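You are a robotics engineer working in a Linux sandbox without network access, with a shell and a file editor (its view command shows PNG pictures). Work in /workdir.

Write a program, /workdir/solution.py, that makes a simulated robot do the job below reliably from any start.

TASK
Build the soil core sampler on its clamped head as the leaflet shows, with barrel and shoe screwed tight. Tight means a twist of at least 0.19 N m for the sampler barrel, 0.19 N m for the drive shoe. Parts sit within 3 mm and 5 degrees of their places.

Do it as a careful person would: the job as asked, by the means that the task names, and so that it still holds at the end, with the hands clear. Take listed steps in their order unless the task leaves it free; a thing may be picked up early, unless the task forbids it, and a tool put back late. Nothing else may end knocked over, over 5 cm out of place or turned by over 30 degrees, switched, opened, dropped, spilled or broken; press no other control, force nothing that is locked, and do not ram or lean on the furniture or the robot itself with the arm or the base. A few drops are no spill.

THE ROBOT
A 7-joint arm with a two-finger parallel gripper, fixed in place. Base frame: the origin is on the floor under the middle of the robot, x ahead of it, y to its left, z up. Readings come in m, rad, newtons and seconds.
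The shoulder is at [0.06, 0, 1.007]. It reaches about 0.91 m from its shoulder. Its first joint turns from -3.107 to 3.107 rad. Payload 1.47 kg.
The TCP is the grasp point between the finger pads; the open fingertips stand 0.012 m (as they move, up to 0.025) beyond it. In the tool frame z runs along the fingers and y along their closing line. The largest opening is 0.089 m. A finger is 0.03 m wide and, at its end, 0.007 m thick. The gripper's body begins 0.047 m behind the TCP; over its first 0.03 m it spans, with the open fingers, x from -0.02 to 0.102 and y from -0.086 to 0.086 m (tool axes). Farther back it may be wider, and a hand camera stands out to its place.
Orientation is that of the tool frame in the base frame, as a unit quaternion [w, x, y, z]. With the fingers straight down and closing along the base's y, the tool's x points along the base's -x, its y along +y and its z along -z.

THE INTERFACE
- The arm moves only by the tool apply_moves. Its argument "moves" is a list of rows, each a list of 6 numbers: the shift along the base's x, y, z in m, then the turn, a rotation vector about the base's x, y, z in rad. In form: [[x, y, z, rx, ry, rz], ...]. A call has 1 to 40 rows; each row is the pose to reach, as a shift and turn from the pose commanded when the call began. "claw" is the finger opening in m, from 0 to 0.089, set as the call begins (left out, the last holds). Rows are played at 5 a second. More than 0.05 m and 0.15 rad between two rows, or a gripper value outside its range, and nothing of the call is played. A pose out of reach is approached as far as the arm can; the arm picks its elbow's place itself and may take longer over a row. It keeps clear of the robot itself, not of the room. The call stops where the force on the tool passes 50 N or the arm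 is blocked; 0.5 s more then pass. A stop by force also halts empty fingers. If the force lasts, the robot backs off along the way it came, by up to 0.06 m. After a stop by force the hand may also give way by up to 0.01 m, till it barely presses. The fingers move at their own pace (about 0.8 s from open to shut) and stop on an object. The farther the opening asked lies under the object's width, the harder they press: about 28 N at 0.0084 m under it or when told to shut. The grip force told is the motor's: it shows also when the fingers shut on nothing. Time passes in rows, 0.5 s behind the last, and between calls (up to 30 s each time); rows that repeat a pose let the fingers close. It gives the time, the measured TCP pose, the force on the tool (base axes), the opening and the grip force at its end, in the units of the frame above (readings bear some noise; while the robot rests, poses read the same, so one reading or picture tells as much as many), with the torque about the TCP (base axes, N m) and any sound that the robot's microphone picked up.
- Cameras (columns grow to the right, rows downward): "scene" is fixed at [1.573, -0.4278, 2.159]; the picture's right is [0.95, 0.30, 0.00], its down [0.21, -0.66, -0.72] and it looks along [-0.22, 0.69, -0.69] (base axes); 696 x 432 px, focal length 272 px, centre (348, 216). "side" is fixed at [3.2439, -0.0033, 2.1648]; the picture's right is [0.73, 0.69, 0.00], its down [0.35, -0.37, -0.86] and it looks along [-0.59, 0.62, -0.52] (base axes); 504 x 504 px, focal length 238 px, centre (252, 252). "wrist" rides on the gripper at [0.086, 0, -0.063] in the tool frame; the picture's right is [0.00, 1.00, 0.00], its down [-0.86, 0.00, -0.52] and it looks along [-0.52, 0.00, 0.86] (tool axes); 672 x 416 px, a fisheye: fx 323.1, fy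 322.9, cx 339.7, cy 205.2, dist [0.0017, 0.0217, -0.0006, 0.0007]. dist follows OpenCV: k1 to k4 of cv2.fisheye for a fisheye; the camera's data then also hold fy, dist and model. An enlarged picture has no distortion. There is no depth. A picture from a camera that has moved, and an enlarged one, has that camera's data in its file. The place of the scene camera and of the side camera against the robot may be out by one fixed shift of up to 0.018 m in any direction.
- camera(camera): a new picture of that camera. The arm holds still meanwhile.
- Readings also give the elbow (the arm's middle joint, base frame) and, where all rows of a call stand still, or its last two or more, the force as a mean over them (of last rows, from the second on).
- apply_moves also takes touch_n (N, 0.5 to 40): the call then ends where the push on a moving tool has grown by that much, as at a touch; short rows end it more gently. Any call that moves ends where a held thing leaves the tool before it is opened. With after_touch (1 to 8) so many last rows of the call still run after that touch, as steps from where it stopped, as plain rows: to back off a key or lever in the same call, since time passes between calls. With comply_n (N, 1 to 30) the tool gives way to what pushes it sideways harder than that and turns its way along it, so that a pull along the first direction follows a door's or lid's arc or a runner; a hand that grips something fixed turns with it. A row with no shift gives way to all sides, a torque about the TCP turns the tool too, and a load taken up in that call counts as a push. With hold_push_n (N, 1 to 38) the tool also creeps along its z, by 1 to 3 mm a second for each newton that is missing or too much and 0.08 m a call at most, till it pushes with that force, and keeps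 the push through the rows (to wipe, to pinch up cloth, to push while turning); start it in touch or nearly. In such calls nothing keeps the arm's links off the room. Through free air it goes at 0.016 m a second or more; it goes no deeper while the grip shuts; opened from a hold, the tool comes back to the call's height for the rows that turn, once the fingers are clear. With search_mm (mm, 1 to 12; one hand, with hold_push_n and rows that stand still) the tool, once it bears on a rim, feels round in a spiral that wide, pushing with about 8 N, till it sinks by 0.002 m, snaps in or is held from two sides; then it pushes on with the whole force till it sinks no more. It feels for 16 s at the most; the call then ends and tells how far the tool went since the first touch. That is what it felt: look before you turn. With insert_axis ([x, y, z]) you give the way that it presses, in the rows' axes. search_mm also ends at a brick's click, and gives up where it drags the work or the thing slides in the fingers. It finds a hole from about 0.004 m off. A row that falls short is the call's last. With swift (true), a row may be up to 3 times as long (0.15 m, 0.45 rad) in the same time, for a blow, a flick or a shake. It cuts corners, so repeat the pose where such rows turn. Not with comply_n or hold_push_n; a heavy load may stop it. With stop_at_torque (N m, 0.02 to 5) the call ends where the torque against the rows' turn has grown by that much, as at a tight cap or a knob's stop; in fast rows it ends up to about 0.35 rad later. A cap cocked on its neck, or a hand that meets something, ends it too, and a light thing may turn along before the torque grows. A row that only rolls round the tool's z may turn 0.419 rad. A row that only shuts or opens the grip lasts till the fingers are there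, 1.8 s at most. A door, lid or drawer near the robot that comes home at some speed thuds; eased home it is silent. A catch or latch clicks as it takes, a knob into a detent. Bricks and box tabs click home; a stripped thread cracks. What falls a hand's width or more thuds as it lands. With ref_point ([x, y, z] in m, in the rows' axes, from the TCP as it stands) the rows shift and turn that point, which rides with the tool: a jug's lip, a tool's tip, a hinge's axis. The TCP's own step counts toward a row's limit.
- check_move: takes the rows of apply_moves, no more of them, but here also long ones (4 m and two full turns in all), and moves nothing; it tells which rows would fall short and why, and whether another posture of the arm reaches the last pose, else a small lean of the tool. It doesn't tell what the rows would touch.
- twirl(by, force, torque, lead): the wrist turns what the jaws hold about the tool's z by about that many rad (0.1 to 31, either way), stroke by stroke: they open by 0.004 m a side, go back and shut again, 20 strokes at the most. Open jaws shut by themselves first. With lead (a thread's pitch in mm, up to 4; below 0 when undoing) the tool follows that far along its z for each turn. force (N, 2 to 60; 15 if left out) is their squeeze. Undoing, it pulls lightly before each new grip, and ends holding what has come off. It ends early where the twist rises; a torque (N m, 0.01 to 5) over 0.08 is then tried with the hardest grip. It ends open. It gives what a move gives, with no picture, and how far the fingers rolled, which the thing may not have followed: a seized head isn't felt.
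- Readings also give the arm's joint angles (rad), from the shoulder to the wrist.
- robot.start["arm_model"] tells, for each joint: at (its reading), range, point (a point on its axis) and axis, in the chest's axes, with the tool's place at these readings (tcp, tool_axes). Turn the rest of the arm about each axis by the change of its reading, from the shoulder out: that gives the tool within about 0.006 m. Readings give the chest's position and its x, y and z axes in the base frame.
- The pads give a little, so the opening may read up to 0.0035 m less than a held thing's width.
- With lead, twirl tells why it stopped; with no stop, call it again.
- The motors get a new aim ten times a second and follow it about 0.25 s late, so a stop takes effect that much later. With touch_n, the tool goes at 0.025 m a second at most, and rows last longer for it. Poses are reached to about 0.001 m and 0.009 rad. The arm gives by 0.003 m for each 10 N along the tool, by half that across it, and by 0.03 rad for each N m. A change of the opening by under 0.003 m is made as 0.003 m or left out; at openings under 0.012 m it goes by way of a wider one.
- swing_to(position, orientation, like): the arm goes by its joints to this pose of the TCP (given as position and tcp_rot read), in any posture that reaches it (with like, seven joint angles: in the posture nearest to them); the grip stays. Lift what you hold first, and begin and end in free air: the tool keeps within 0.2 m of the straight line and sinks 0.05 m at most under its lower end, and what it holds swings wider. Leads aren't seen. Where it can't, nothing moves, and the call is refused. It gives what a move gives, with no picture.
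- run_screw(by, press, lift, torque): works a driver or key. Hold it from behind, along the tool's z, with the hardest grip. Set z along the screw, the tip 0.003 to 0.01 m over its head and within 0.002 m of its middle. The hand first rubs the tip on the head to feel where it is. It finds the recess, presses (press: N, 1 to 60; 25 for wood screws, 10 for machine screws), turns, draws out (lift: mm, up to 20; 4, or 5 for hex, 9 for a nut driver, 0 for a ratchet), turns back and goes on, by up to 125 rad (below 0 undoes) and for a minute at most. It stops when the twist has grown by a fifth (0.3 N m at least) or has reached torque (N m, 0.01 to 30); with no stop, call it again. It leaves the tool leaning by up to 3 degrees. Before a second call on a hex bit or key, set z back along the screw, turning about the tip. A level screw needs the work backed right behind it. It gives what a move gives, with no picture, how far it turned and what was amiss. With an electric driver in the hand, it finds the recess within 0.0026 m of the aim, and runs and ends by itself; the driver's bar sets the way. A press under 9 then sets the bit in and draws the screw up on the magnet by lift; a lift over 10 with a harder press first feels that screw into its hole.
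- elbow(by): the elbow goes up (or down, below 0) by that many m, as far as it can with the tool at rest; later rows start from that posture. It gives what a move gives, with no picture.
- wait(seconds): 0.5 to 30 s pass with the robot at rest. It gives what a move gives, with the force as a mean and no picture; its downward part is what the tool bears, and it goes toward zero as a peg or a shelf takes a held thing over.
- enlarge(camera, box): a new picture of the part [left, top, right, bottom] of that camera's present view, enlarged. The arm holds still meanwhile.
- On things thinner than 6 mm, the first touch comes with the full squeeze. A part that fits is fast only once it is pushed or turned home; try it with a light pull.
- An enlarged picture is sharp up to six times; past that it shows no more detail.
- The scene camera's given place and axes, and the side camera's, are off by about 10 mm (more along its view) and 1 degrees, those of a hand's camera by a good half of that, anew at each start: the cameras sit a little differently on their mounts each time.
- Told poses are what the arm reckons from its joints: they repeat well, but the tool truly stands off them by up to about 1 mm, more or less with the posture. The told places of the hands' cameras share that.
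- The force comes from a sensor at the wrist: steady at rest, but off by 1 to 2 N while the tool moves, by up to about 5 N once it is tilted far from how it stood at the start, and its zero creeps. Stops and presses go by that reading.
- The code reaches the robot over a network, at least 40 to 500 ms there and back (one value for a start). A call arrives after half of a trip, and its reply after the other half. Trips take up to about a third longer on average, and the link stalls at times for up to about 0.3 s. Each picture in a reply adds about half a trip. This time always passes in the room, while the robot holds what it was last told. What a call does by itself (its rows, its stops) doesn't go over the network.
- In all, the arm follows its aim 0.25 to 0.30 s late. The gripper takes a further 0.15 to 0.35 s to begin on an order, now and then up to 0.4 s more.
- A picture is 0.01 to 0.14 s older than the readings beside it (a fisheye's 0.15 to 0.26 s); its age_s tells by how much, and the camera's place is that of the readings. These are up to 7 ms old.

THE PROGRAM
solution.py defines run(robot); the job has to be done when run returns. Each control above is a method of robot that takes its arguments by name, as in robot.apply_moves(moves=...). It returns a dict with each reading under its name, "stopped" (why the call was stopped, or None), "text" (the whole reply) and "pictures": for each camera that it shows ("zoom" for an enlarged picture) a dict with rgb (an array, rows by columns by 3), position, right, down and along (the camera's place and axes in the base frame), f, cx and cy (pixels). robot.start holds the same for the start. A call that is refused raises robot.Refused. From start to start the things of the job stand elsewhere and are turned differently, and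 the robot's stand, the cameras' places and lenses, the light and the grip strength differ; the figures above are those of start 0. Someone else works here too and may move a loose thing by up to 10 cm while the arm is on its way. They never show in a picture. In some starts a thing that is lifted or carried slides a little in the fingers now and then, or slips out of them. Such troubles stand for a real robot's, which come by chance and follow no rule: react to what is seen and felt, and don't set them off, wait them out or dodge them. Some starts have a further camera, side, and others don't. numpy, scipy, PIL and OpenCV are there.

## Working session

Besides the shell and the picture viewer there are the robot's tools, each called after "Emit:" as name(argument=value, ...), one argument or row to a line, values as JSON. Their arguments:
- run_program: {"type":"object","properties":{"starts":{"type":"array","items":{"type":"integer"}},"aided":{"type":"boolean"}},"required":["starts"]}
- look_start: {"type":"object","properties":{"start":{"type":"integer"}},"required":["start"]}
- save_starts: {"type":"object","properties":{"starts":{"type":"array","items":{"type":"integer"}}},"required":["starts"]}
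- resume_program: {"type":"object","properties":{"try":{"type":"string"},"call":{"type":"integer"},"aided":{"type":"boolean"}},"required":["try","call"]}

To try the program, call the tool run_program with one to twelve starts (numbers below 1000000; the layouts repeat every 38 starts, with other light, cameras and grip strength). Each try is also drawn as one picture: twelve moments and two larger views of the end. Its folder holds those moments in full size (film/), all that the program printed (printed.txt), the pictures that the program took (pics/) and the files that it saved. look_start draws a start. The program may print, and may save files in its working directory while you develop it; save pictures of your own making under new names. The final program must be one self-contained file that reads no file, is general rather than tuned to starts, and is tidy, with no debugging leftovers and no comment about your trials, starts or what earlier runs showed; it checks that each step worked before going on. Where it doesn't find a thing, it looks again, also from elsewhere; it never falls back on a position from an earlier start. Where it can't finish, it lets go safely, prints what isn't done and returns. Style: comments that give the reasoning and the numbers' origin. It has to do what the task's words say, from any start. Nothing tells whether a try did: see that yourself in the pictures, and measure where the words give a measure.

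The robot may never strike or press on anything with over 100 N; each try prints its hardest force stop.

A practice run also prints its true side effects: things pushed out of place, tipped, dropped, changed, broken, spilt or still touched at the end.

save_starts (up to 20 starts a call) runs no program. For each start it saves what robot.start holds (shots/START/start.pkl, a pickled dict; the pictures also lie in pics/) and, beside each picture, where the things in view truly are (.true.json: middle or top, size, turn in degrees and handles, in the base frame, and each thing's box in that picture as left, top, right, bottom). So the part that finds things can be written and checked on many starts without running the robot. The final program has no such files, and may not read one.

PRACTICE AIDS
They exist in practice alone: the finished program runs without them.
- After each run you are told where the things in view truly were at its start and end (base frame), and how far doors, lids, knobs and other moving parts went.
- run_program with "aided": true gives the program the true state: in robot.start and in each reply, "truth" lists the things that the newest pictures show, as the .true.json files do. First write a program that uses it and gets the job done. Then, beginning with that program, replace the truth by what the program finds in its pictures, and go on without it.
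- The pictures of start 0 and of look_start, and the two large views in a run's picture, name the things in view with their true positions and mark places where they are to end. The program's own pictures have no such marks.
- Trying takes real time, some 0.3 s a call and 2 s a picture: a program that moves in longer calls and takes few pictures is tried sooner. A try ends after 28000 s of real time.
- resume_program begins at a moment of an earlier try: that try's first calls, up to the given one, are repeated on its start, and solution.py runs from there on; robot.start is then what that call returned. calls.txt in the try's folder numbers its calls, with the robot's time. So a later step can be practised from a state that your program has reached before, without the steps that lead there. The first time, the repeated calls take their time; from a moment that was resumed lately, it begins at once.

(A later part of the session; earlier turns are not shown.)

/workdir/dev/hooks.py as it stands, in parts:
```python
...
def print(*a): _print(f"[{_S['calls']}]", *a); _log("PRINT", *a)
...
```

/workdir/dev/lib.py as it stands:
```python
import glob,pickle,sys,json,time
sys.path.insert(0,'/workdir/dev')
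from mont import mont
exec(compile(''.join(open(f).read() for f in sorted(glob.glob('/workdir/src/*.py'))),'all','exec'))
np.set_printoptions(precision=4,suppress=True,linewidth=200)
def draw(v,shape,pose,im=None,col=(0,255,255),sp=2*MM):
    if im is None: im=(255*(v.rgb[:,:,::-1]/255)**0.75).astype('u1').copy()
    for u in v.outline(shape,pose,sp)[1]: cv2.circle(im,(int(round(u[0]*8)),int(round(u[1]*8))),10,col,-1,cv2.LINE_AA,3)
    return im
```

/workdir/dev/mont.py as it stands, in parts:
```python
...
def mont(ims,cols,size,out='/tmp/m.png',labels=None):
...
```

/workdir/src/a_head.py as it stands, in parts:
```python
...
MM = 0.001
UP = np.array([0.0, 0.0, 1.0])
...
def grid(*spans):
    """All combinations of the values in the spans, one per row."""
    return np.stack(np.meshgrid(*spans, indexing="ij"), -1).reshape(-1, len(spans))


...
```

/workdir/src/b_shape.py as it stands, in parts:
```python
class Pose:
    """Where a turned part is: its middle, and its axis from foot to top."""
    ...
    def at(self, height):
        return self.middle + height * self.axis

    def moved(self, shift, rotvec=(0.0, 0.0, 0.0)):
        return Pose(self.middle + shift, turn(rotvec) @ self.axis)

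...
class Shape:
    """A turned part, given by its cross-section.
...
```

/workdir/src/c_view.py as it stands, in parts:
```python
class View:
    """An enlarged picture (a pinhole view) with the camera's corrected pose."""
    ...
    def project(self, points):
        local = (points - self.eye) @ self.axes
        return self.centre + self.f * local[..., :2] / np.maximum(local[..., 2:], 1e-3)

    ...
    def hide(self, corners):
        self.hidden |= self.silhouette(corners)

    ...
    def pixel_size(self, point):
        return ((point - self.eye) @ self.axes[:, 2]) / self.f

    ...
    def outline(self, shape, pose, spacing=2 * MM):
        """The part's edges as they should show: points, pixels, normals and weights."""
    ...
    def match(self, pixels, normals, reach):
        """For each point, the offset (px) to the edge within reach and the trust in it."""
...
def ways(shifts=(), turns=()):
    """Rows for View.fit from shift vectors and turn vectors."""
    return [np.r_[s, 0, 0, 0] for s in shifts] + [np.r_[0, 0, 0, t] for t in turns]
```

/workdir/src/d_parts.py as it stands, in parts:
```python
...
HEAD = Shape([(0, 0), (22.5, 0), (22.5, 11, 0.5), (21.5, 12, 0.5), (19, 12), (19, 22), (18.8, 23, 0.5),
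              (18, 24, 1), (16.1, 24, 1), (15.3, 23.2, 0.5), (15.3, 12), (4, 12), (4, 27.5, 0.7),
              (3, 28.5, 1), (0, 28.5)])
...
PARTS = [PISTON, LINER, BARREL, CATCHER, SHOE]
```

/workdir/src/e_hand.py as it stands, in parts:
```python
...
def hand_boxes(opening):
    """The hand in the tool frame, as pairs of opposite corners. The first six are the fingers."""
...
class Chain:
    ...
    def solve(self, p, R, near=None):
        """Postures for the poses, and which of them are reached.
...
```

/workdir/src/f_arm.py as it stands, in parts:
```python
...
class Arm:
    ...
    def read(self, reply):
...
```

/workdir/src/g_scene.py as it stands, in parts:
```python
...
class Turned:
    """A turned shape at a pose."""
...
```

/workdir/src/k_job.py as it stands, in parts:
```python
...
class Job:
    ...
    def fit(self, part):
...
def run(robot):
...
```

```bash
cd /workdir && ls runs/015_start52 | head; ls runs/015_start52/pics | head -8; cat dev/mont.py; cat > /tmp/ls.py <<'E'
exec(open('/workdir/dev/lib.py').read())
F=pickle.load(open(sys.argv[1]+'/fits.pkl','rb'))
for f in F:
    t=f['truth']
    print(f['n'],f['who'][:40],f['name'],round(f['support'],2),f['middle'].round(4),f['axis'].round(3),'d',round(float(np.linalg.norm(f['eye']-f['middle'])),3),None if t is None else ((f['middle']-t['centre'])*1e3).round(1))
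E
python3 /tmp/ls.py runs/015_start52
```

```text
calls.txt
film
film.png
fits.pkl
log.txt
pics
printed.txt
solution.py
000_scene.json
000_scene.png
000_side.json
000_side.png
000_wrist.json
000_wrist.png
004_zoom.json
004_zoom.png
import sys,pickle,cv2,numpy as np
def mont(ims,cols,size,out='/tmp/m.png',labels=None):
    o=[]
    for i,im in enumerate(ims):
        h,w=im.shape[:2]; k=size/max(h,w); im=cv2.resize(im,(int(round(w*k)),int(round(h*k))),interpolation=cv2.INTER_AREA)
        cv2.putText(im,str(labels[i] if labels else i),(3,14),0,0.5,(0,255,255),1); o.append(im)
    H=max(i.shape[0] for i in o); W=max(i.shape[1] for i in o)
    o=[np.pad(i,((0,H-i.shape[0]),(0,W-i.shape[1]),(0,0))) for i in o]
    while len(o)%cols: o.append(np.zeros_like(o[0]))
    cv2.imwrite(out,np.vstack([np.hstack(o[i:i+cols]) for i in range(0,len(o),cols)]))
if __name__=='__main__':
    if sys.argv[3].endswith('.pkl'):
        S=pickle.load(open(sys.argv[3],'rb')); idx=[int(x) for x in sys.argv[4:]] or range(len(S))
        mont([S[i]['pic']['rgb'][:,:,::-1].copy() for i in idx],int(sys.argv[1]),int(sys.argv[2]),labels=[f"{i} {S[i]['tag']}" for i in idx])
    else: mont([cv2.imread(f) for f in sys.argv[3:]],int(sys.argv[1]),int(sys.argv[2]),labels=[f.split('/')[-1] for f in sys.argv[3:]])
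2 sight_head<find_head<run head 0.78 [0.5958 0.1574 0.7821] [0. 0. 1.] d 0.459 None
2 sight_head<find_head<run head 0.77 [0.5961 0.1568 0.7812] [0. 0. 1.] d 0.46 None
6 sight_head<calibrate<run head 0.89 [0.5901 0.1542 0.7776] [0. 0. 1.] d 0.229 None
6 sight_head<calibrate<run head 0.9 [0.5901 0.1542 0.7777] [0. 0. 1.] d 0.229 None
7 sight_head<calibrate<run head 0.86 [0.5899 0.1572 0.78  ] [0. 0. 1.] d 0.186 None
7 sight_head<calibrate<run head 0.87 [0.5899 0.1572 0.78  ] [0. 0. 1.] d 0.186 None
8 sight_head<calibrate<run head 0.94 [0.5905 0.1569 0.7838] [0. 0. 1.] d 0.184 None
8 sight_head<calibrate<run head 0.94 [0.5905 0.1569 0.7838] [0. 0. 1.] d 0.184 None
9 sight_head<calibrate<run head 0.91 [0.5908 0.158  0.7842] [0. 0. 1.] d 0.205 None
9 sight_head<calibrate<run head 0.92 [0.5909 0.158  0.7842] [0. 0. 1.] d 0.204 None
10 sight_head<calibrate<run head 0.95 [0.5932 0.1588 0.7848] [0. 0. 1.] d 0.178 None
10 sight_head<calibrate<run head 0.95 [0.5931 0.1588 0.7848] [0. 0. 1.] d 0.178 None
11 sight_head<calibrate<run head 0.96 [0.5916 0.1582 0.7846] [0. 0. 1.] d 0.178 None
11 sight_head<calibrate<run head 0.95 [0.5916 0.1582 0.7846] [0. 0. 1.] d 0.178 None
13 fit_on_table<fit_either_way<spot sampler barrel 0.69 [0.6152 0.0634 0.7635] [-0.618 -0.786  0.006] d 0.472 [ 1.2 -0.6  0.5]
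13 fit_on_table<fit_either_way<spot sampler barrel 0.44 [0.6148 0.0631 0.7634] [ 0.611  0.792 -0.002] d 0.472 [ 0.8 -0.9  0.4]
14 fit_on_table<fit_either_way<spot drive shoe 0.57 [0.6953 0.2149 0.7591] [0.004 0.003 1.   ] d 0.456 [ 1.3 -0.1  0.1]
14 fit_on_table<fit_either_way<spot drive shoe 0.34 [0.6865 0.2189 0.759 ] [ 0.     0.001 -1.   ] d 0.452 [-7.5  3.9 -0. ]
15 fit_on_table<fit_either_way<spot core liner 0.87 [0.6385 0.2836 0.7801] [-0.003 -0.001  1.   ] d 0.407 [ 1.5 -0.4  0.1]
15 fit_on_table<fit_either_way<spot core liner 0.87 [0.6382 0.2837 0.7801] [ 0.004  0.001 -1.   ] d 0.407 [ 1.2 -0.3  0.1]
16 fit_on_table<fit_either_way<spot ejector piston 0.91 [0.548 0.33  0.752] [-0.001 -0.     1.   ] d 0.412 [ 2. -0.  0.]
16 fit_on_table<fit_either_way<spot ejector piston 0.9 [0.5477 0.3298 0.752 ] [ 0.003  0.003 -1.   ] d 0.412 [ 1.7 -0.2  0. ]
17 fit_on_table<fit_either_way<spot core catcher 0.85 [0.6891 0.1124 0.7478] [-0.005  0.004  1.   ] d 0.49 [ 1.1 -0.6 -0.2]
17 fit_on_table<fit_either_way<spot core catcher 0.44 [0.692  0.1099 0.7478] [-0.003  0.001 -1.   ] d 0.492 [ 4.  -3.1 -0.2]
19 fit_on_table<fit_either_way<spot drive shoe 0.46 [0.695  0.2156 0.7591] [0.006 0.001 1.   ] d 0.469 [1.  0.6 0.1]
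19 fit_on_table<fit_either_way<spot drive shoe 0.24 [0.6894 0.2071 0.759 ] [-0.002 -0.    -1.   ] d 0.464 [-4.6 -7.9 -0. ]
21 fit_on_table<fit_either_way<spot drive shoe 0.7 [0.6954 0.2152 0.7591] [-0.008 -0.007  1.   ] d 0.401 [1.4 0.2 0.1]
21 fit_on_table<fit_either_way<spot drive shoe 0.21 [0.6943 0.2128 0.759 ] [-0.002  0.001 -1.   ] d 0.401 [ 0.3 -2.2 -0. ]
22 fit_on_table<look_on_table<pick ejector piston 1.0 [0.548  0.3301 0.7521] [0.007 0.003 1.   ] d 0.181 [2.  0.1 0.1]
23 fit_on_table<look_on_table<pick ejector piston 0.0 [0.5456 0.3287 0.7521] [0.008 0.004 1.   ] d 0.133 [-56.4   3.7   0.1]
25 fit_on_table<fit_either_way<spot ejector piston 0.9 [0.6038 0.3252 0.7521] [-0.003 -0.001  1.   ] d 0.424 [1.8 0.2 0.1]
25 fit_on_table<fit_either_way<spot ejector piston 0.89 [0.6033 0.3251 0.752 ] [ 0.006  0.002 -1.   ] d 0.424 [1.3 0.1 0. ]
28 fit_on_table<look_on_table<pick ejector piston 0.99 [0.6038 0.3252 0.7526] [-0.009  0.006  1.   ] d 0.18 [1.8 0.2 0.6]
29 fit_on_table<look_on_table<pick ejector piston 0.99 [0.6035 0.3253 0.7526] [-0.008  0.007  1.   ] d 0.131 [1.5 0.3 0.6]
30 look_in_hand<pick<bring ejector piston 0.99 [0.6037 0.325  0.7824] [-0.011  0.011  1.   ] d 0.132 [1.7 0.  0.4]
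31 look_in_hand<put_on<bring ejector piston 0.93 [0.5925 0.1594 0.8451] [-0.003 -0.002  1.   ] d 0.132 [ 1.5 -0.6  0.1]
32 look_at_stack<put_on<bring head 0.93 [0.5918 0.1591 0.7842] [0. 0. 1.] d 0.182 None
33 look_in_hand<line_up<put_on ejector piston 0.93 [0.5923 0.1589 0.8146] [-0.002 -0.001  1.   ] d 0.132 [ 1.3 -0.1  0.6]
34 look_in_hand<line_up<put_on ejector piston 0.94 [0.5925 0.16   0.8145] [-0.002 -0.001  1.   ] d 0.132 [1.5 0.  0.5]
35 look_in_hand<line_up<put_on ejector piston 0.95 [0.591  0.159  0.8142] [-0.003 -0.001  1.   ] d 0.132 [ 1.  -1.   0.2]
36 look_in_hand<line_up<put_on ejector piston 0.92 [0.5914 0.159  0.8139] [-0.002 -0.     1.   ] d 0.132 [ 1.4 -1.  -0.1]
37 look_on_head<drive_home<fit ejector piston 0.92 [0.5918 0.1594 0.7949] [-0.001 -0.002  1.   ] d 0.178 [1.8 0.4 0.9]
41 fit_on_table<look_on_table<pick core liner 0.95 [0.6382 0.2835 0.7804] [ 0.001 -0.003  1.   ] d 0.188 [ 1.2 -0.5  0.4]
42 fit_on_table<look_on_table<pick core liner 0.86 [0.6379 0.2833 0.7804] [ 0.003 -0.001  1.   ] d 0.138 [ 0.9 -0.7  0.4]
43 look_in_hand<pick<bring core liner 0.81 [0.6382 0.2828 0.8102] [ 0.006 -0.003  1.   ] d 0.138 [ 1.2 -0.2  0.2]
44 look_in_hand<put_on<bring core liner 0.91 [0.5921 0.159  0.8803] [0.002 0.001 1.   ] d 0.138 [ 1.1 -0.   0.3]
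45 look_at_stack<put_on<bring ejector piston 0.96 [0.5913 0.1593 0.794 ] [0. 0. 1.] d 0.213 [1.3 0.3 0. ]
46 look_in_hand<line_up<put_on core liner 0.92 [0.5916 0.1597 0.8503] [-0.008  0.001  1.   ] d 0.138 [ 1.6 -0.3  0.3]
47 look_in_hand<line_up<put_on core liner 0.91 [0.5916 0.1596 0.85  ] [-0.008  0.001  1.   ] d 0.138 [ 1.6 -0.4 -0. ]
48 look_on_head<drive_home<fit core liner 0.89 [0.5915 0.1592 0.8219] [ 0.005 -0.001  1.   ] d 0.187 [ 0.5  0.2 -0.1]
52 fit_on_table<look_on_table<pick sampler barrel 0.59 [0.6155 0.0631 0.7637] [-0.614 -0.789  0.003] d 0.16 [ 1.5 -0.9  0.7]
56 fit_on_table<look_on_table<pick sampler barrel 0.78 [0.6144 0.0626 0.7646] [-0.61  -0.792  0.006] d 0.166 [ 0.4 -1.4  1.6]
57 fit_on_table<look_on_table<pick sampler barrel 0.77 [0.6139 0.0621 0.7645] [-0.615 -0.789 -0.003] d 0.121 [-0.1 -1.9  1.5]
58 look_in_hand<pick<bring sampler barrel 0.77 [0.6135 0.0614 0.7946] [-0.614 -0.789 -0.002] d 0.122 [ 0.5 -1.6  1.6]
58 look_in_hand<pick<bring sampler barrel 0.49 [0.6141 0.0621 0.7857] [-0.595 -0.766  0.245] d 0.127 [ 1.1 -0.9 -7.3]
59 look_in_hand<put_on<bring sampler barrel 0.87 [0.5927 0.1603 0.9362] [-0.  0.  1.] d 0.122 [0.7 1.3 1.2]
60 look_at_stack<put_on<bring core liner 0.0 [0.5915 0.1592 0.822 ] [0. 0. 1.] d 0.232 [0.5 0.2 0. ]
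61 look_in_hand<line_up<put_on sampler barrel 0.86 [0.5915 0.1584 0.9061] [ 0.    -0.001  1.   ] d 0.122 [0.5 0.4 1.1]
62 look_in_hand<line_up<put_on sampler barrel 0.86 [0.5918 0.1603 0.9057] [ 0.001 -0.003  1.   ] d 0.122 [0.8 1.3 1.7]
63 look_in_hand<line_up<put_on sampler barrel 0.85 [0.5908 0.1592 0.9066] [-0.007 -0.003  1.   ] d 0.122 [0.8 1.2 1.6]
64 look_in_hand<line_up<put_on sampler barrel 0.86 [0.5912 0.159  0.9054] [ 0.002 -0.005  1.   ] d 0.122 [1.2 1.  1.4]
65 look_on_head<drive_home<fit sampler barrel 0.87 [0.591  0.1604 0.8296] [-0.002  0.005  1.   ] d 0.167 [1.  1.4 1.6]
66 look_at_stack<screw<drive_home sampler barrel 0.82 [0.5924 0.1593 0.8296] [-0.002  0.005  1.   ] d 0.184 [2.4 0.3 1.6]
67 look_on_head<drive_home<fit sampler barrel 0.88 [0.5928 0.1587 0.8244] [ 0.004 -0.004  1.   ] d 0.183 [ 2.8 -0.3  2.4]
68 look_at_stack<screw<drive_home sampler barrel 0.91 [0.5929 0.1592 0.8244] [ 0.004 -0.004  1.   ] d 0.185 [2.9 0.2 2.4]
69 look_on_head<drive_home<fit sampler barrel 0.9 [0.5928 0.1592 0.8239] [ 0.006 -0.002  1.   ] d 0.184 [2.8 0.2 1.9]
70 look_at_stack<screw<drive_home sampler barrel 0.89 [0.5929 0.159  0.824 ] [ 0.006 -0.002  1.   ] d 0.185 [2.9 0.  2. ]
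71 look_on_head<drive_home<fit sampler barrel 0.9 [0.5931 0.1587 0.8241] [ 0.005 -0.003  1.   ] d 0.184 [ 3.1 -0.3  2.1]
72 look_at_stack<screw<drive_home sampler barrel 0.9 [0.5932 0.159  0.8241] [ 0.005 -0.003  1.   ] d 0.184 [ 3.2 -0.   2.1]
73 look_on_head<drive_home<fit sampler barrel 0.85 [0.5931 0.1591 0.8252] [ 0.004 -0.003  1.   ] d 0.237 [3.1 0.1 3.2]
74 look_at_stack<screw<drive_home sampler barrel 0.86 [0.5936 0.1587 0.8252] [ 0.004 -0.003  1.   ] d 0.185 [ 3.6 -0.3  3.2]
75 look_on_head<drive_home<fit sampler barrel 0.88 [0.593  0.1588 0.8246] [ 0.006 -0.003  1.   ] d 0.185 [ 3.  -0.2  2.6]
76 look_at_stack<screw<drive_home sampler barrel 0.89 [0.593  0.1591 0.8246] [ 0.006 -0.003  1.   ] d 0.185 [3.  0.1 2.6]
77 look_on_head<drive_home<fit sampler barrel 0.9 [0.5931 0.159  0.8245] [ 0.005 -0.003  1.   ] d 0.184 [ 3.1 -0.   2.5]
78 look_at_stack<screw<drive_home sampler barrel 0.89 [0.5929 0.1588 0.8245] [ 0.005 -0.003  1.   ] d 0.185 [ 2.9 -0.2  2.5]
79 look_on_head<drive_home<fit sampler barrel 0.89 [0.593  0.1589 0.8238] [ 0.006 -0.003  1.   ] d 0.185 [ 3.  -0.1  1.8]
80 look_at_stack<screw<drive_home sampler barrel 0.87 [0.5926 0.1589 0.8239] [ 0.006 -0.003  1.   ] d 0.184 [ 2.6 -0.1  1.9]
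81 look_on_head<drive_home<fit sampler barrel 0.87 [0.5929 0.1592 0.8252] [ 0.004 -0.003  1.   ] d 0.238 [2.9 0.2 3.2]
82 look_at_stack<screw<drive_home sampler barrel 0.77 [0.594  0.159  0.8251] [ 0.004 -0.003  1.   ] d 0.184 [ 4.  -0.   3.1]
83 look_on_head<drive_home<fit sampler barrel 0.88 [0.5931 0.159  0.8244] [ 0.005 -0.003  1.   ] d 0.185 [ 3.1 -0.   2.4]
84 look_at_stack<screw<drive_home sampler barrel 0.89 [0.5929 0.1592 0.8244] [ 0.005 -0.003  1.   ] d 0.185 [2.9 0.2 2.4]
85 look_on_head<drive_home<fit sampler barrel 0.89 [0.5928 0.1589 0.8245] [ 0.006 -0.003  1.   ] d 0.185 [ 2.8 -0.1  2.5]
86 look_at_stack<screw<drive_home sampler barrel 0.88 [0.5929 0.1591 0.8245] [ 0.006 -0.003  1.   ] d 0.185 [2.9 0.1 2.5]
87 look_on_head<drive_home<fit sampler barrel 0.89 [0.5928 0.1588 0.8241] [ 0.005 -0.003  1.   ] d 0.185 [ 2.8 -0.2  2.1]
88 look_at_stack<screw<drive_home sampler barrel 0.88 [0.5927 0.1586 0.8241] [ 0.005 -0.003  1.   ] d 0.185 [ 2.7 -0.4  2.1]
89 look_on_head<drive_home<fit sampler barrel 0.85 [0.593  0.1589 0.8254] [ 0.004 -0.003  1.   ] d 0.238 [ 3.  -0.1  3.4]
90 look_at_stack<screw<drive_home sampler barrel 0.77 [0.5935 0.1591 0.8253] [ 0.004 -0.003  1.   ] d 0.184 [3.5 0.1 3.3]
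91 look_on_head<drive_home<fit sampler barrel 0.89 [0.5929 0.159  0.824 ] [ 0.006 -0.002  1.   ] d 0.187 [ 2.9 -0.   2. ]
92 look_at_stack<screw<drive_home sampler barrel 0.89 [0.5929 0.159  0.824 ] [ 0.006 -0.002  1.   ] d 0.185 [2.9 0.  2. ]
93 look_on_head<drive_home<fit sampler barrel 0.89 [0.5927 0.159  0.8242] [ 0.006 -0.003  1.   ] d 0.184 [2.7 0.  2.2]
94 look_at_stack<screw<drive_home sampler barrel 0.89 [0.5929 0.1588 0.8242] [ 0.006 -0.003  1.   ] d 0.184 [ 2.9 -0.2  2.2]
95 look_on_head<drive_home<fit sampler barrel 0.89 [0.593  0.159  0.8241] [ 0.005 -0.003  1.   ] d 0.185 [ 3.  -0.   2.1]
96 look_at_stack<screw<drive_home sampler barrel 0.9 [0.5927 0.1588 0.8242] [ 0.005 -0.003  1.   ] d 0.185 [ 2.7 -0.2  2.2]
97 look_on_head<drive_home<fit sampler barrel 0.85 [0.5929 0.1588 0.8249] [ 0.004 -0.003  1.   ] d 0.238 [ 2.9 -0.2  2.9]
98 look_at_stack<screw<drive_home sampler barrel 0.9 [0.593  0.1587 0.8249] [ 0.004 -0.003  1.   ] d 0.184 [ 3.  -0.3  2.9]
99 look_on_head<drive_home<fit sampler barrel 0.89 [0.593  0.1589 0.8242] [ 0.005 -0.003  1.   ] d 0.184 [ 3.  -0.1  2.2]
100 look_at_stack<screw<drive_home sampler barrel 0.88 [0.5932 0.159  0.8242] [ 0.005 -0.003  1.   ] d 0.184 [3.2 0.  2.2]
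101 look_on_head<drive_home<fit sampler barrel 0.89 [0.5928 0.1588 0.8241] [ 0.006 -0.003  1.   ] d 0.184 [ 2.8 -0.2  2.1]
102 look_at_stack<screw<drive_home sampler barrel 0.88 [0.5929 0.1592 0.824 ] [ 0.006 -0.003  1.   ] d 0.184 [2.9 0.2 2. ]
103 look_on_head<drive_home<fit sampler barrel 0.91 [0.593  0.159  0.8245] [ 0.005 -0.003  1.   ] d 0.185 [ 3.  -0.   2.5]
104 look_at_stack<screw<drive_home sampler barrel 0.9 [0.5931 0.1589 0.8245] [ 0.005 -0.003  1.   ] d 0.185 [ 3.1 -0.1  2.5]
105 look_on_head<drive_home<fit sampler barrel 0.85 [0.5928 0.159  0.8254] [ 0.004 -0.003  1.   ] d 0.237 [2.8 0.  3.4]
106 look_at_stack<screw<drive_home sampler barrel 0.89 [0.5928 0.159  0.8254] [ 0.004 -0.003  1.   ] d 0.185 [ 2.8 -0.   3.4]
107 look_on_head<drive_home<fit sampler barrel 0.9 [0.5935 0.159  0.8251] [ 0.005 -0.003  1.   ] d 0.185 [3.5 0.  3.1]
108 look_at_stack<screw<drive_home sampler barrel 0.89 [0.5932 0.1591 0.825 ] [ 0.005 -0.003  1.   ] d 0.185 [3.2 0.1 3. ]
109 look_on_head<drive_home<fit sampler barrel 0.9 [0.5928 0.1592 0.8239] [ 0.005 -0.003  1.   ] d 0.186 [2.8 0.2 1.9]
110 look_at_stack<screw<drive_home sampler barrel 0.88 [0.5927 0.159  0.824 ] [ 0.005 -0.003  1.   ] d 0.185 [2.7 0.  2. ]
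111 look_on_head<drive_home<fit sampler barrel 0.89 [0.593  0.1588 0.8244] [ 0.005 -0.003  1.   ] d 0.184 [ 3.  -0.2  2.4]
112 look_at_stack<screw<drive_home sampler barrel 0.88 [0.5929 0.1589 0.8244] [ 0.005 -0.003  1.   ] d 0.185 [ 2.9 -0.1  2.4]
113 look_on_head<drive_home<fit sampler barrel 0.86 [0.5927 0.1591 0.825 ] [ 0.004 -0.002  1.   ] d 0.237 [2.7 0.1 3. ]
114 look_at_stack<screw<drive_home sampler barrel 0.83 [0.5931 0.159  0.8249] [ 0.004 -0.002  1.   ] d 0.184 [ 3.1 -0.   2.9]
115 look_on_head<drive_home<fit sampler barrel 0.88 [0.593  0.159  0.8244] [ 0.005 -0.003  1.   ] d 0.186 [ 3.  -0.   2.4]
116 look_at_stack<screw<drive_home sampler barrel 0.91 [0.593  0.1588 0.8243] [ 0.005 -0.003  1.   ] d 0.185 [ 3.  -0.2  2.3]
117 look_on_head<drive_home<fit sampler barrel 0.88 [0.5928 0.159  0.8242] [ 0.006 -0.003  1.   ] d 0.185 [ 2.8 -0.   2.2]
118 look_at_stack<screw<drive_home sampler barrel 0.88 [0.5929 0.1589 0.8243] [ 0.006 -0.003  1.   ] d 0.185 [ 2.9 -0.1  2.3]
119 look_on_head<drive_home<fit sampler barrel 0.89 [0.593  0.1588 0.8242] [ 0.006 -0.003  1.   ] d 0.185 [ 3.  -0.2  2.2]
120 look_at_stack<screw<drive_home sampler barrel 0.89 [0.5929 0.1589 0.8242] [ 0.006 -0.003  1.   ] d 0.185 [ 2.9 -0.1  2.2]
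121 look_on_head<drive_home<fit sampler barrel 0.85 [0.593  0.1591 0.8254] [ 0.004 -0.003  1.   ] d 0.237 [3.  0.1 3.4]
122 look_at_stack<screw<drive_home sampler barrel 0.82 [0.5935 0.1588 0.8253] [ 0.004 -0.003  1.   ] d 0.184 [ 3.5 -0.2  3.3]
123 look_on_head<drive_home<fit sampler barrel 0.89 [0.5928 0.159  0.8241] [ 0.006 -0.003  1.   ] d 0.187 [ 2.8 -0.   2.1]
124 look_at_stack<screw<drive_home sampler barrel 0.89 [0.5928 0.1589 0.8242] [ 0.006 -0.003  1.   ] d 0.184 [ 2.8 -0.1  2.2]
125 look_on_head<drive_home<fit sampler barrel 0.9 [0.593  0.1589 0.8242] [ 0.005 -0.003  1.   ] d 0.185 [ 3.  -0.1  2.2]
126 look_at_stack<screw<drive_home sampler barrel 0.88 [0.5931 0.1592 0.8242] [ 0.005 -0.003  1.   ] d 0.185 [3.1 0.2 2.2]
127 look_on_head<drive_home<fit sampler barrel 0.89 [0.5929 0.1588 0.8243] [ 0.006 -0.003  1.   ] d 0.184 [ 2.9 -0.2  2.3]
128 look_at_stack<screw<drive_home sampler barrel 0.89 [0.5931 0.1591 0.8243] [ 0.006 -0.003  1.   ] d 0.184 [3.1 0.1 2.3]
129 look_on_head<drive_home<fit sampler barrel 0.87 [0.5929 0.1589 0.8249] [ 0.005 -0.003  1.   ] d 0.237 [ 2.9 -0.1  2.9]
130 look_at_stack<screw<drive_home sampler barrel 0.81 [0.593  0.1592 0.8248] [ 0.005 -0.003  1.   ] d 0.184 [3.  0.2 2.8]
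131 look_on_head<drive_home<fit sampler barrel 0.9 [0.5928 0.1588 0.8242] [ 0.005 -0.003  1.   ] d 0.186 [ 2.8 -0.2  2.2]
132 look_at_stack<screw<drive_home sampler barrel 0.89 [0.5929 0.159  0.8242] [ 0.005 -0.003  1.   ] d 0.185 [2.9 0.  2.2]
133 look_on_head<drive_home<fit sampler barrel 0.89 [0.593  0.1582 0.8244] [ 0.005 -0.003  1.   ] d 0.185 [ 3.  -0.8  2.4]
134 look_at_stack<screw<drive_home sampler barrel 0.9 [0.5928 0.1589 0.8244] [ 0.005 -0.003  1.   ] d 0.185 [ 2.8 -0.1  2.4]
135 look_on_head<drive_home<fit sampler barrel 0.88 [0.593  0.1588 0.8246] [ 0.005 -0.003  1.   ] d 0.184 [ 3.  -0.2  2.6]
136 look_at_stack<screw<drive_home sampler barrel 0.89 [0.593  0.159  0.8246] [ 0.005 -0.003  1.   ] d 0.184 [ 3.  -0.   2.6]
```

```bash
cd /workdir && cat >> dev/lib.py <<'E'
def load_run(d):
    F=pickle.load(open(d+'/fits.pkl','rb')); Z=sorted(glob.glob(d+'/pics/*_zoom.png'),key=lambda s:int(s.split('/')[-1].split('_')[0]))
    return F,Z
SH={p.name:p.shape for p in PARTS}; SH['head']=HEAD
def view_of(f,Z):
    im=cv2.imread(Z[f['n']-1])[:,:,::-1]
    v=View(dict(rgb=im,f=f['f'],cx=f['centre'][0],cy=f['centre'][1],position=f['eye'],right=f['axes'][:,0],down=f['axes'][:,1],along=f['axes'][:,2]))
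    p,R,w=f['tool']
    for low,high in hand_boxes(w)[:6]: v.hide(p+grid(*zip(low,high))@R.T)
    v.covers=[Turned(SH[n],Pose(m,a)) for n,m,a in f['covers']]
    return v
E
cat > /tmp/v1.py <<'E'
exec(open('/workdir/dev/lib.py').read())
F,Z=load_run('runs/015_start52')
ims=[]
for n,pose in [(69,Pose([.5915,.1592,.822])),(57,None),(61,None),(14,None)]:
    f=[f for f in F if f['n']==n][0]; v=view_of(f,Z); print(v.rgb.shape)
    ims.append(draw(v,SH[f['name']],pose or Pose(f['middle'],f['axis']),sp=3*MM))
mont(ims,2,700)
E
python3 /tmp/v1.py
```

```text
(672, 672, 3)
(672, 672, 3)
(672, 672, 3)
(672, 672, 3)
```

View /tmp/m.png

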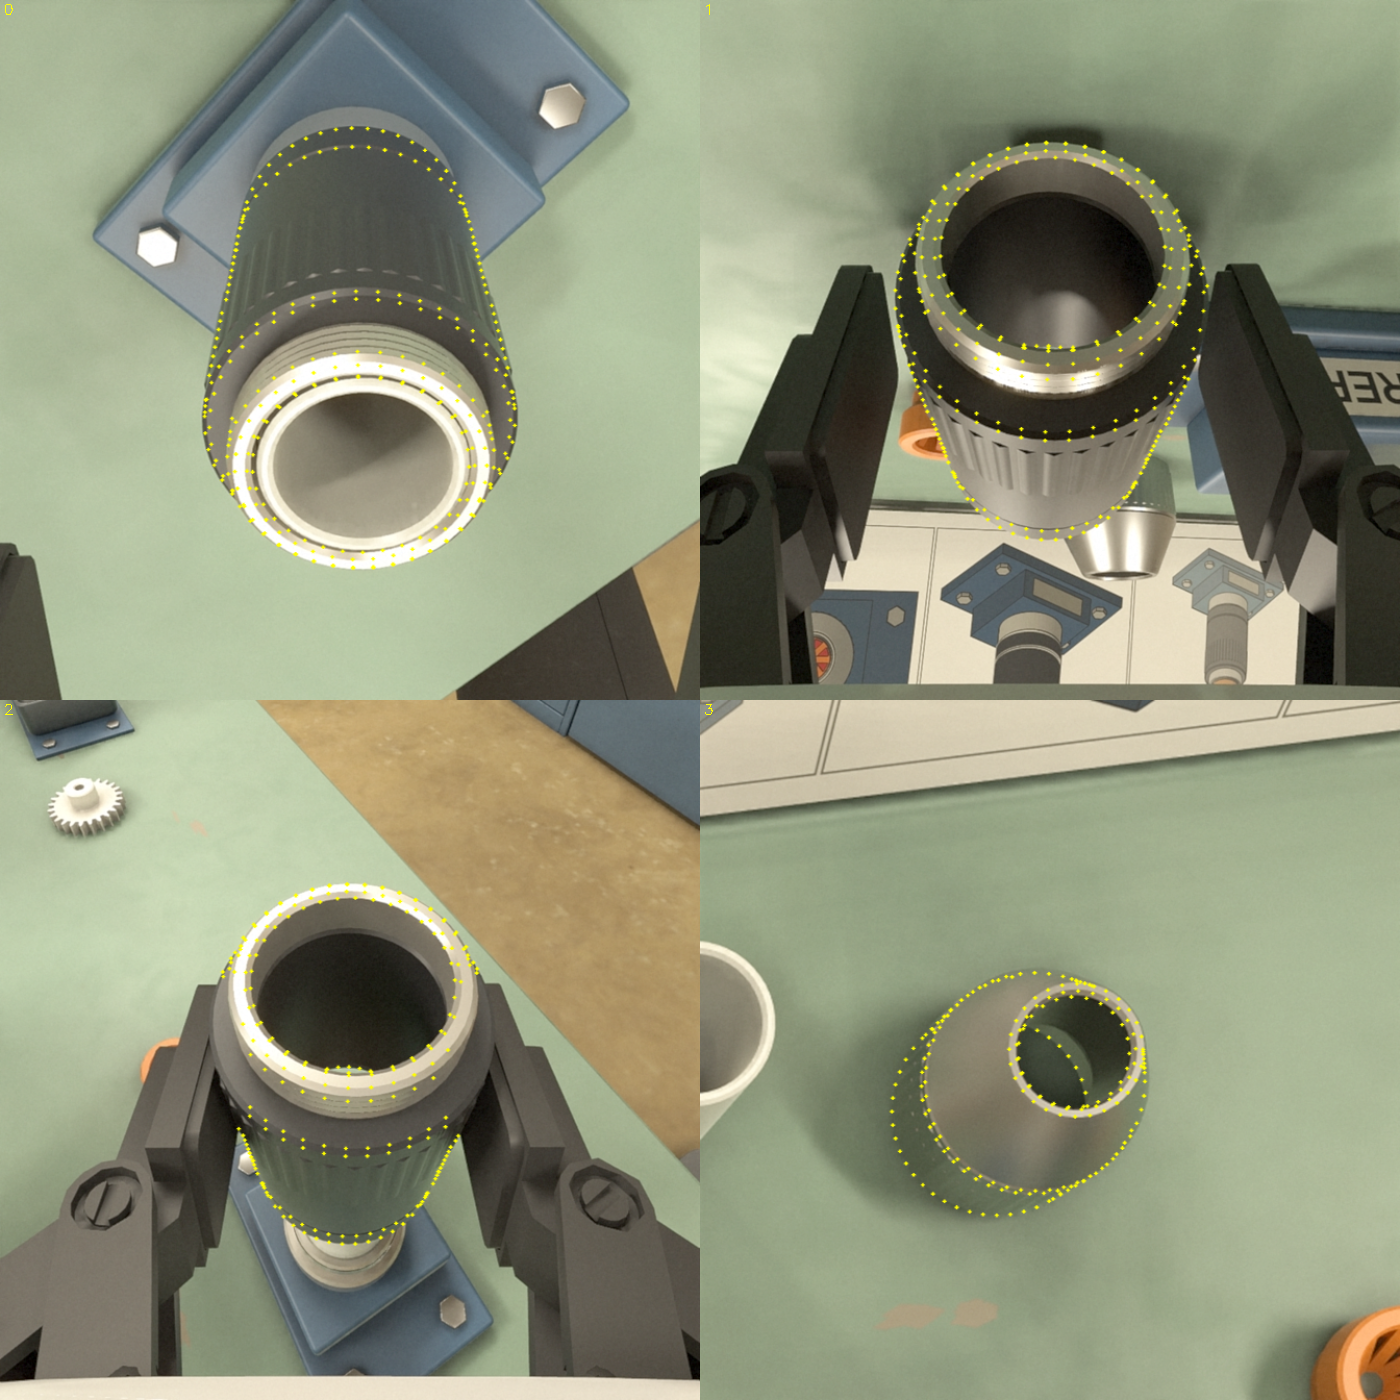

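```bash
cd /workdir && cat > dev/prof.py <<'E'
# refine a cross-section: prof.py name run... ; poses' z pinned to the truth where there is one
exec(open('/workdir/dev/lib.py').read())
def refine(o,DD,iters=6,show=True,zfree=0.15):
    o=[list(c) for c in o]; ims=[];lab=[]
    for it in range(iters):
        sh=Shape(o); acc={}; sups=[]
        for d in DD:
            v=d['v']; p=d['pose']; p=Pose([*p.middle[:2],d['z']],p.axis)
            fr=ways(np.diag([2,2,zfree])*MM,[UP*.03] if abs(p.axis[2])<.5 else 0.004*np.eye(3)[:2])
            p,sup=v.fit(sh,p,fr,0.8*MM); d['pose']=p; sups.append(sup)
            pts,px,nm,w=v.outline(sh,p,1*MM); off,tr=v.match(px,nm,max(2,(0.7 if it<3 else 0.45)*MM/v.pixel_size(p.middle)))
            z=(pts-p.middle)@p.axis; rad=pts-p.middle-z[:,None]*p.axis; r=np.linalg.norm(rad,axis=1)
            Jr=((v.project(pts+rad/r[:,None]*1e-4)-px)*nm).sum(1)*10; Jz=((v.project(pts+p.axis*1e-4)-px)*nm).sum(1)*10
            A=np.c_[Jr,Jz,off,tr,np.full(len(tr),v.pixel_size(p.middle)/MM)]; ring=np.zeros(len(A),bool)
            for k,c in enumerate(o):
                if len(c)>2:
                    m=(abs(r/MM-c[0])<.01)&(abs((z+sh.half)/MM-c[1])<.01); ring|=m
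                    acc.setdefault(k,[]).append(A[m])
            acc.setdefault('flank',[]).append(np.c_[A,r/MM,(z+sh.half)/MM][~ring])
            if it==iters-1: ims.append(draw(v,sh,p,sp=3*MM)); lab.append(f"{d['tag']} {sup:.2f}"); print(d['tag'],round(sup,2),None if d['t'] is None else ((p.middle-d['t'])*1e3).round(1),end='; ')
        rep=[]
        for k,A in acc.items():
            A=np.vstack(A)
            if k=='flank':
                if it==iters-1:
                    print('\nflanks')
                    for z0 in range(0,80,4):
                        m=(A[:,6]>=z0)&(A[:,6]<z0+4)&(A[:,3]>.5)
                        if m.sum()>3: print(z0,m.sum(),np.round(np.percentile(A[m,5]+A[m,2]/A[m,0],[25,50,75]),2),end=' | ')
                continue
            J=A[:,:2]*A[:,4:5]; y=A[:,2]*A[:,4]; x=np.zeros(2)
            for _ in range(5):
                w=A[:,3]/(1+((y-J@x)/.15)**2); x=np.linalg.solve(J.T*w@J+np.eye(2)*2,J.T*w@y)
            o[k][0]+=x[0]
            if 0<o[k][1]<sh.height/MM-.01: o[k][1]+=x[1]
            rep.append(f'({o[k][0]:.2f},{o[k][1]:.2f} dz{x[1]:+.2f} s{np.mean((abs(y-J@x)<.2)*(A[:,3]>.4)):.2f} n{len(A)})')
    print('\n',' '.join(rep)); return o,ims,lab
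def data(run,name,ns,z=None):
    F,Z=load_run(run); D=[]
    for n in ns:
        f=[f for f in F if f['n']==n and f['name']==name]; f=max(f,key=lambda f:f['support'])
        t=None if f['truth'] is None else np.array(f['truth']['centre'])
        D.append(dict(v=view_of(f,Z),pose=Pose(f['middle'],f['axis']),z=z or t[2],t=t,tag=n))
    return D
E
cat > /tmp/p1.py <<'E'
exec(open('/workdir/dev/prof.py').read())
R='runs/015_start52'
D=data(R,'sampler barrel',[65,66,67,69,73,74,82,59,61,62,64,58])+data(R,'sampler barrel',[13,52,56,57],0.7635)
o=[(20.3, 0, 0.7), (23.1, 0, 1), (23.4, 11.4, 0.5), (23.3, 40), (23.6, 40), (23.6, 65),
               (23.4, 69.2, 0.7), (22.6, 70, 1), (19.2, 70), (19.1, 78.7, 0.5), (18, 80, 1), (16.2, 80, 1),
               (15.5, 79.2, 0.5), (15.5, 14), (19.5, 13), (19.5, 1)]
o,ims,lab=refine(o,D)
mont([ims[i] for i in (0,3,5,8,13,15)],3,560,labels=[lab[i] for i in (0,3,5,8,13,15)])
E
python3 /tmp/p1.py
```

```text
65 0.61 [ 1.   1.3 -0.1]; 66 0.5 [ 2.6  0.4 -0. ]; 67 0.59 [ 2.1 -0.1  0. ]; 69 0.58 [2.2 0.2 0. ]; 73 0.62 [2.4 0.1 0. ]; 74 0.6 [ 2.4 -0.3  0. ]; 82 0.59 [ 2.8 -0.1  0. ]; 59 0.89 [ 0.8  0.7 -0. ]; 61 0.87 [ 0.6 -0.2 -0.1]; 62 0.47 [ 0.9  1.1 -0. ]; 64 0.87 [1.3 0.4 0. ]; 58 0.3 [ 1.  -1.7 -0. ]; 13 0.71 [ 1.1 -0.4  0.5]; 52 0.74 [ 1.3 -0.7  0.5]; 56 0.75 [ 0.9 -0.7  0.5]; 57 0.68 [ 0.9 -0.8  0.6]; 
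flanks
0 112 [23.23 23.28 23.4 ] | 4 113 [23.32 23.42 23.49] | 8 85 [23.43 23.5  23.57] | 12 59 [23.27 23.39 23.45] | 16 155 [23.26 23.37 23.43] | 20 143 [23.27 23.36 23.43] | 24 138 [23.27 23.33 23.42] | 28 119 [23.31 23.36 23.44] | 32 139 [23.28 23.36 23.45] | 36 53 [23.21 23.39 23.58] | 40 55 [23.58 23.69 23.81] | 44 116 [23.6  23.67 23.75] | 48 106 [23.6  23.66 23.76] | 52 106 [23.59 23.64 23.75] | 56 95 [23.58 23.63 23.81] | 60 80 [23.58 23.63 23.74] | 64 59 [23.33 23.45 23.59] | 68 58 [18.92 19.18 23.22] | 72 81 [18.9  18.94 19.01] | 76 63 [18.91 18.94 19.06] | 
 (20.25,0.00 dz-0.01 s0.63 n227) (23.22,0.00 dz+0.12 s0.64 n1054) (23.51,11.52 dz-0.00 s0.56 n1062) (23.53,69.24 dz-0.01 s0.45 n1375) (22.78,70.11 dz-0.01 s0.57 n1305) (18.86,79.22 dz+0.02 s0.51 n1679) (18.02,80.00 dz+0.01 s0.53 n1659) (16.33,80.00 dz-0.05 s0.42 n1514) (15.53,79.15 dz-0.00 s0.52 n1430)
```

View /tmp/m.png

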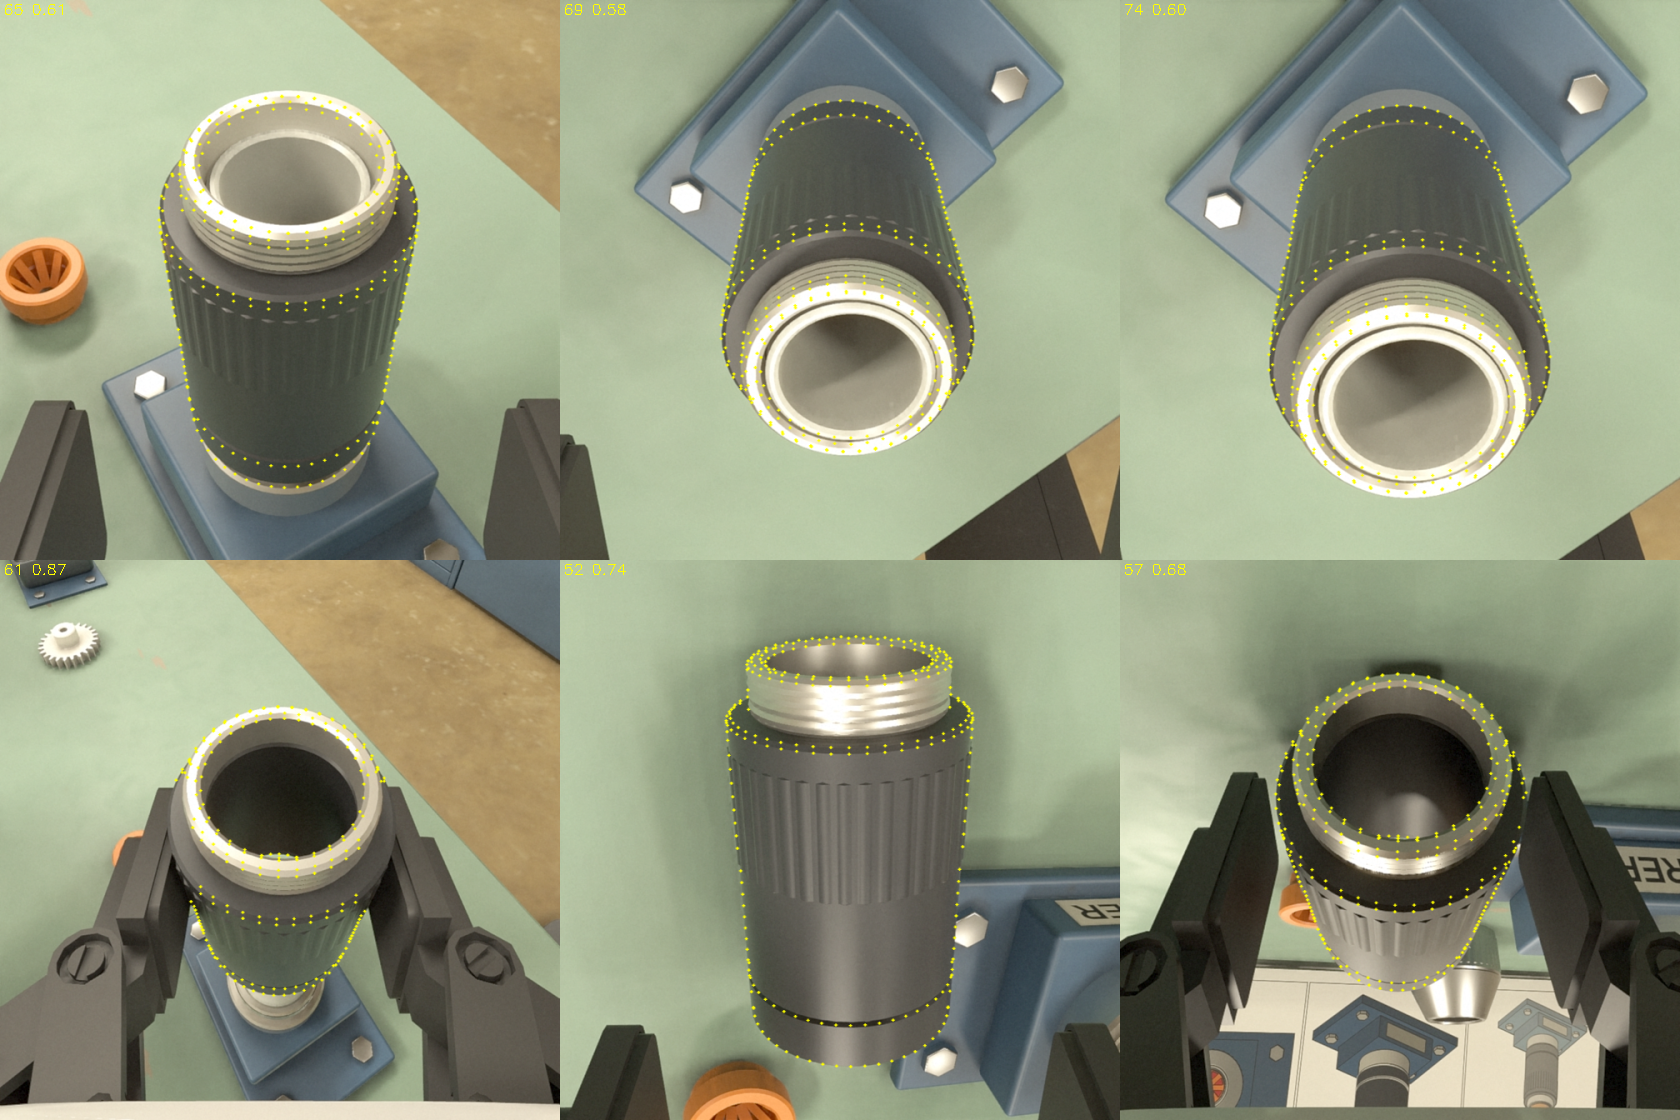

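```bash
cd /workdir && python3 - <<'E'
s=open('dev/prof.py').read()
s=s.replace("p=Pose([*p.middle[:2],d['z']],p.axis)","top=p.at(sh.half*0.6) if abs(p.axis[2])>.5 else p.middle; ray=top-v.eye; p=p.moved(ray*(d['z']-p.middle[2])/ray[2])")
open('dev/prof.py','w').write(s)
E
python3 /tmp/p1.py
```

```text
65 0.83 [1.3 0.  0.1]; 66 0.84 [ 1.4 -0.2  0. ]; 67 0.82 [1.4 0.1 0.1]; 69 0.85 [ 1.5  0.2 -0. ]; 73 0.83 [1.7 0.1 0. ]; 74 0.81 [ 1.7 -0.3  0.1]; 82 0.85 [ 2.1 -0.1 -0. ]; 59 0.88 [ 0.8  0.5 -0.1]; 61 0.85 [ 0.6 -0.3 -0.1]; 62 0.87 [1.  0.4 0.1]; 64 0.84 [1.3 0.3 0. ]; 58 0.53 [ 3.3  1.6 -0. ]; 13 0.72 [ 1.1 -0.4  0.5]; 52 0.78 [ 1.2 -0.7  0.5]; 56 0.8 [ 1.  -0.7  0.5]; 57 0.74 [ 0.7 -0.8  0.6]; 
flanks
0 121 [23.34 23.43 23.51] | 4 115 [23.51 23.56 23.6 ] | 8 81 [23.56 23.62 23.66] | 12 92 [23.44 23.5  23.54] | 16 117 [23.46 23.5  23.56] | 20 138 [23.43 23.48 23.53] | 24 139 [23.44 23.5  23.58] | 28 119 [23.46 23.5  23.57] | 32 130 [23.47 23.57 23.66] | 36 47 [23.28 23.64 23.81] | 40 55 [23.83 23.88 23.92] | 44 110 [23.84 23.88 23.91] | 48 103 [23.84 23.87 23.91] | 52 110 [23.83 23.87 23.91] | 56 98 [23.82 23.88 23.9 ] | 60 76 [23.83 23.89 23.91] | 64 59 [23.48 23.54 23.65] | 68 59 [19.19 19.23 23.5 ] | 72 81 [19.17 19.19 19.21] | 76 63 [19.11 19.16 19.19] | 
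 (20.13,0.00 dz-0.08 s0.68 n226) (23.43,0.00 dz+0.15 s0.74 n1070) (23.72,11.34 dz-0.02 s0.68 n1090) (23.52,69.15 dz-0.01 s0.85 n1368) (22.72,69.98 dz-0.02 s0.80 n1277) (18.80,79.12 dz-0.01 s0.70 n1674) (18.04,80.00 dz+0.01 s0.85 n1666) (16.34,80.00 dz+0.04 s0.75 n1516) (15.55,79.15 dz-0.01 s0.86 n1430)
```

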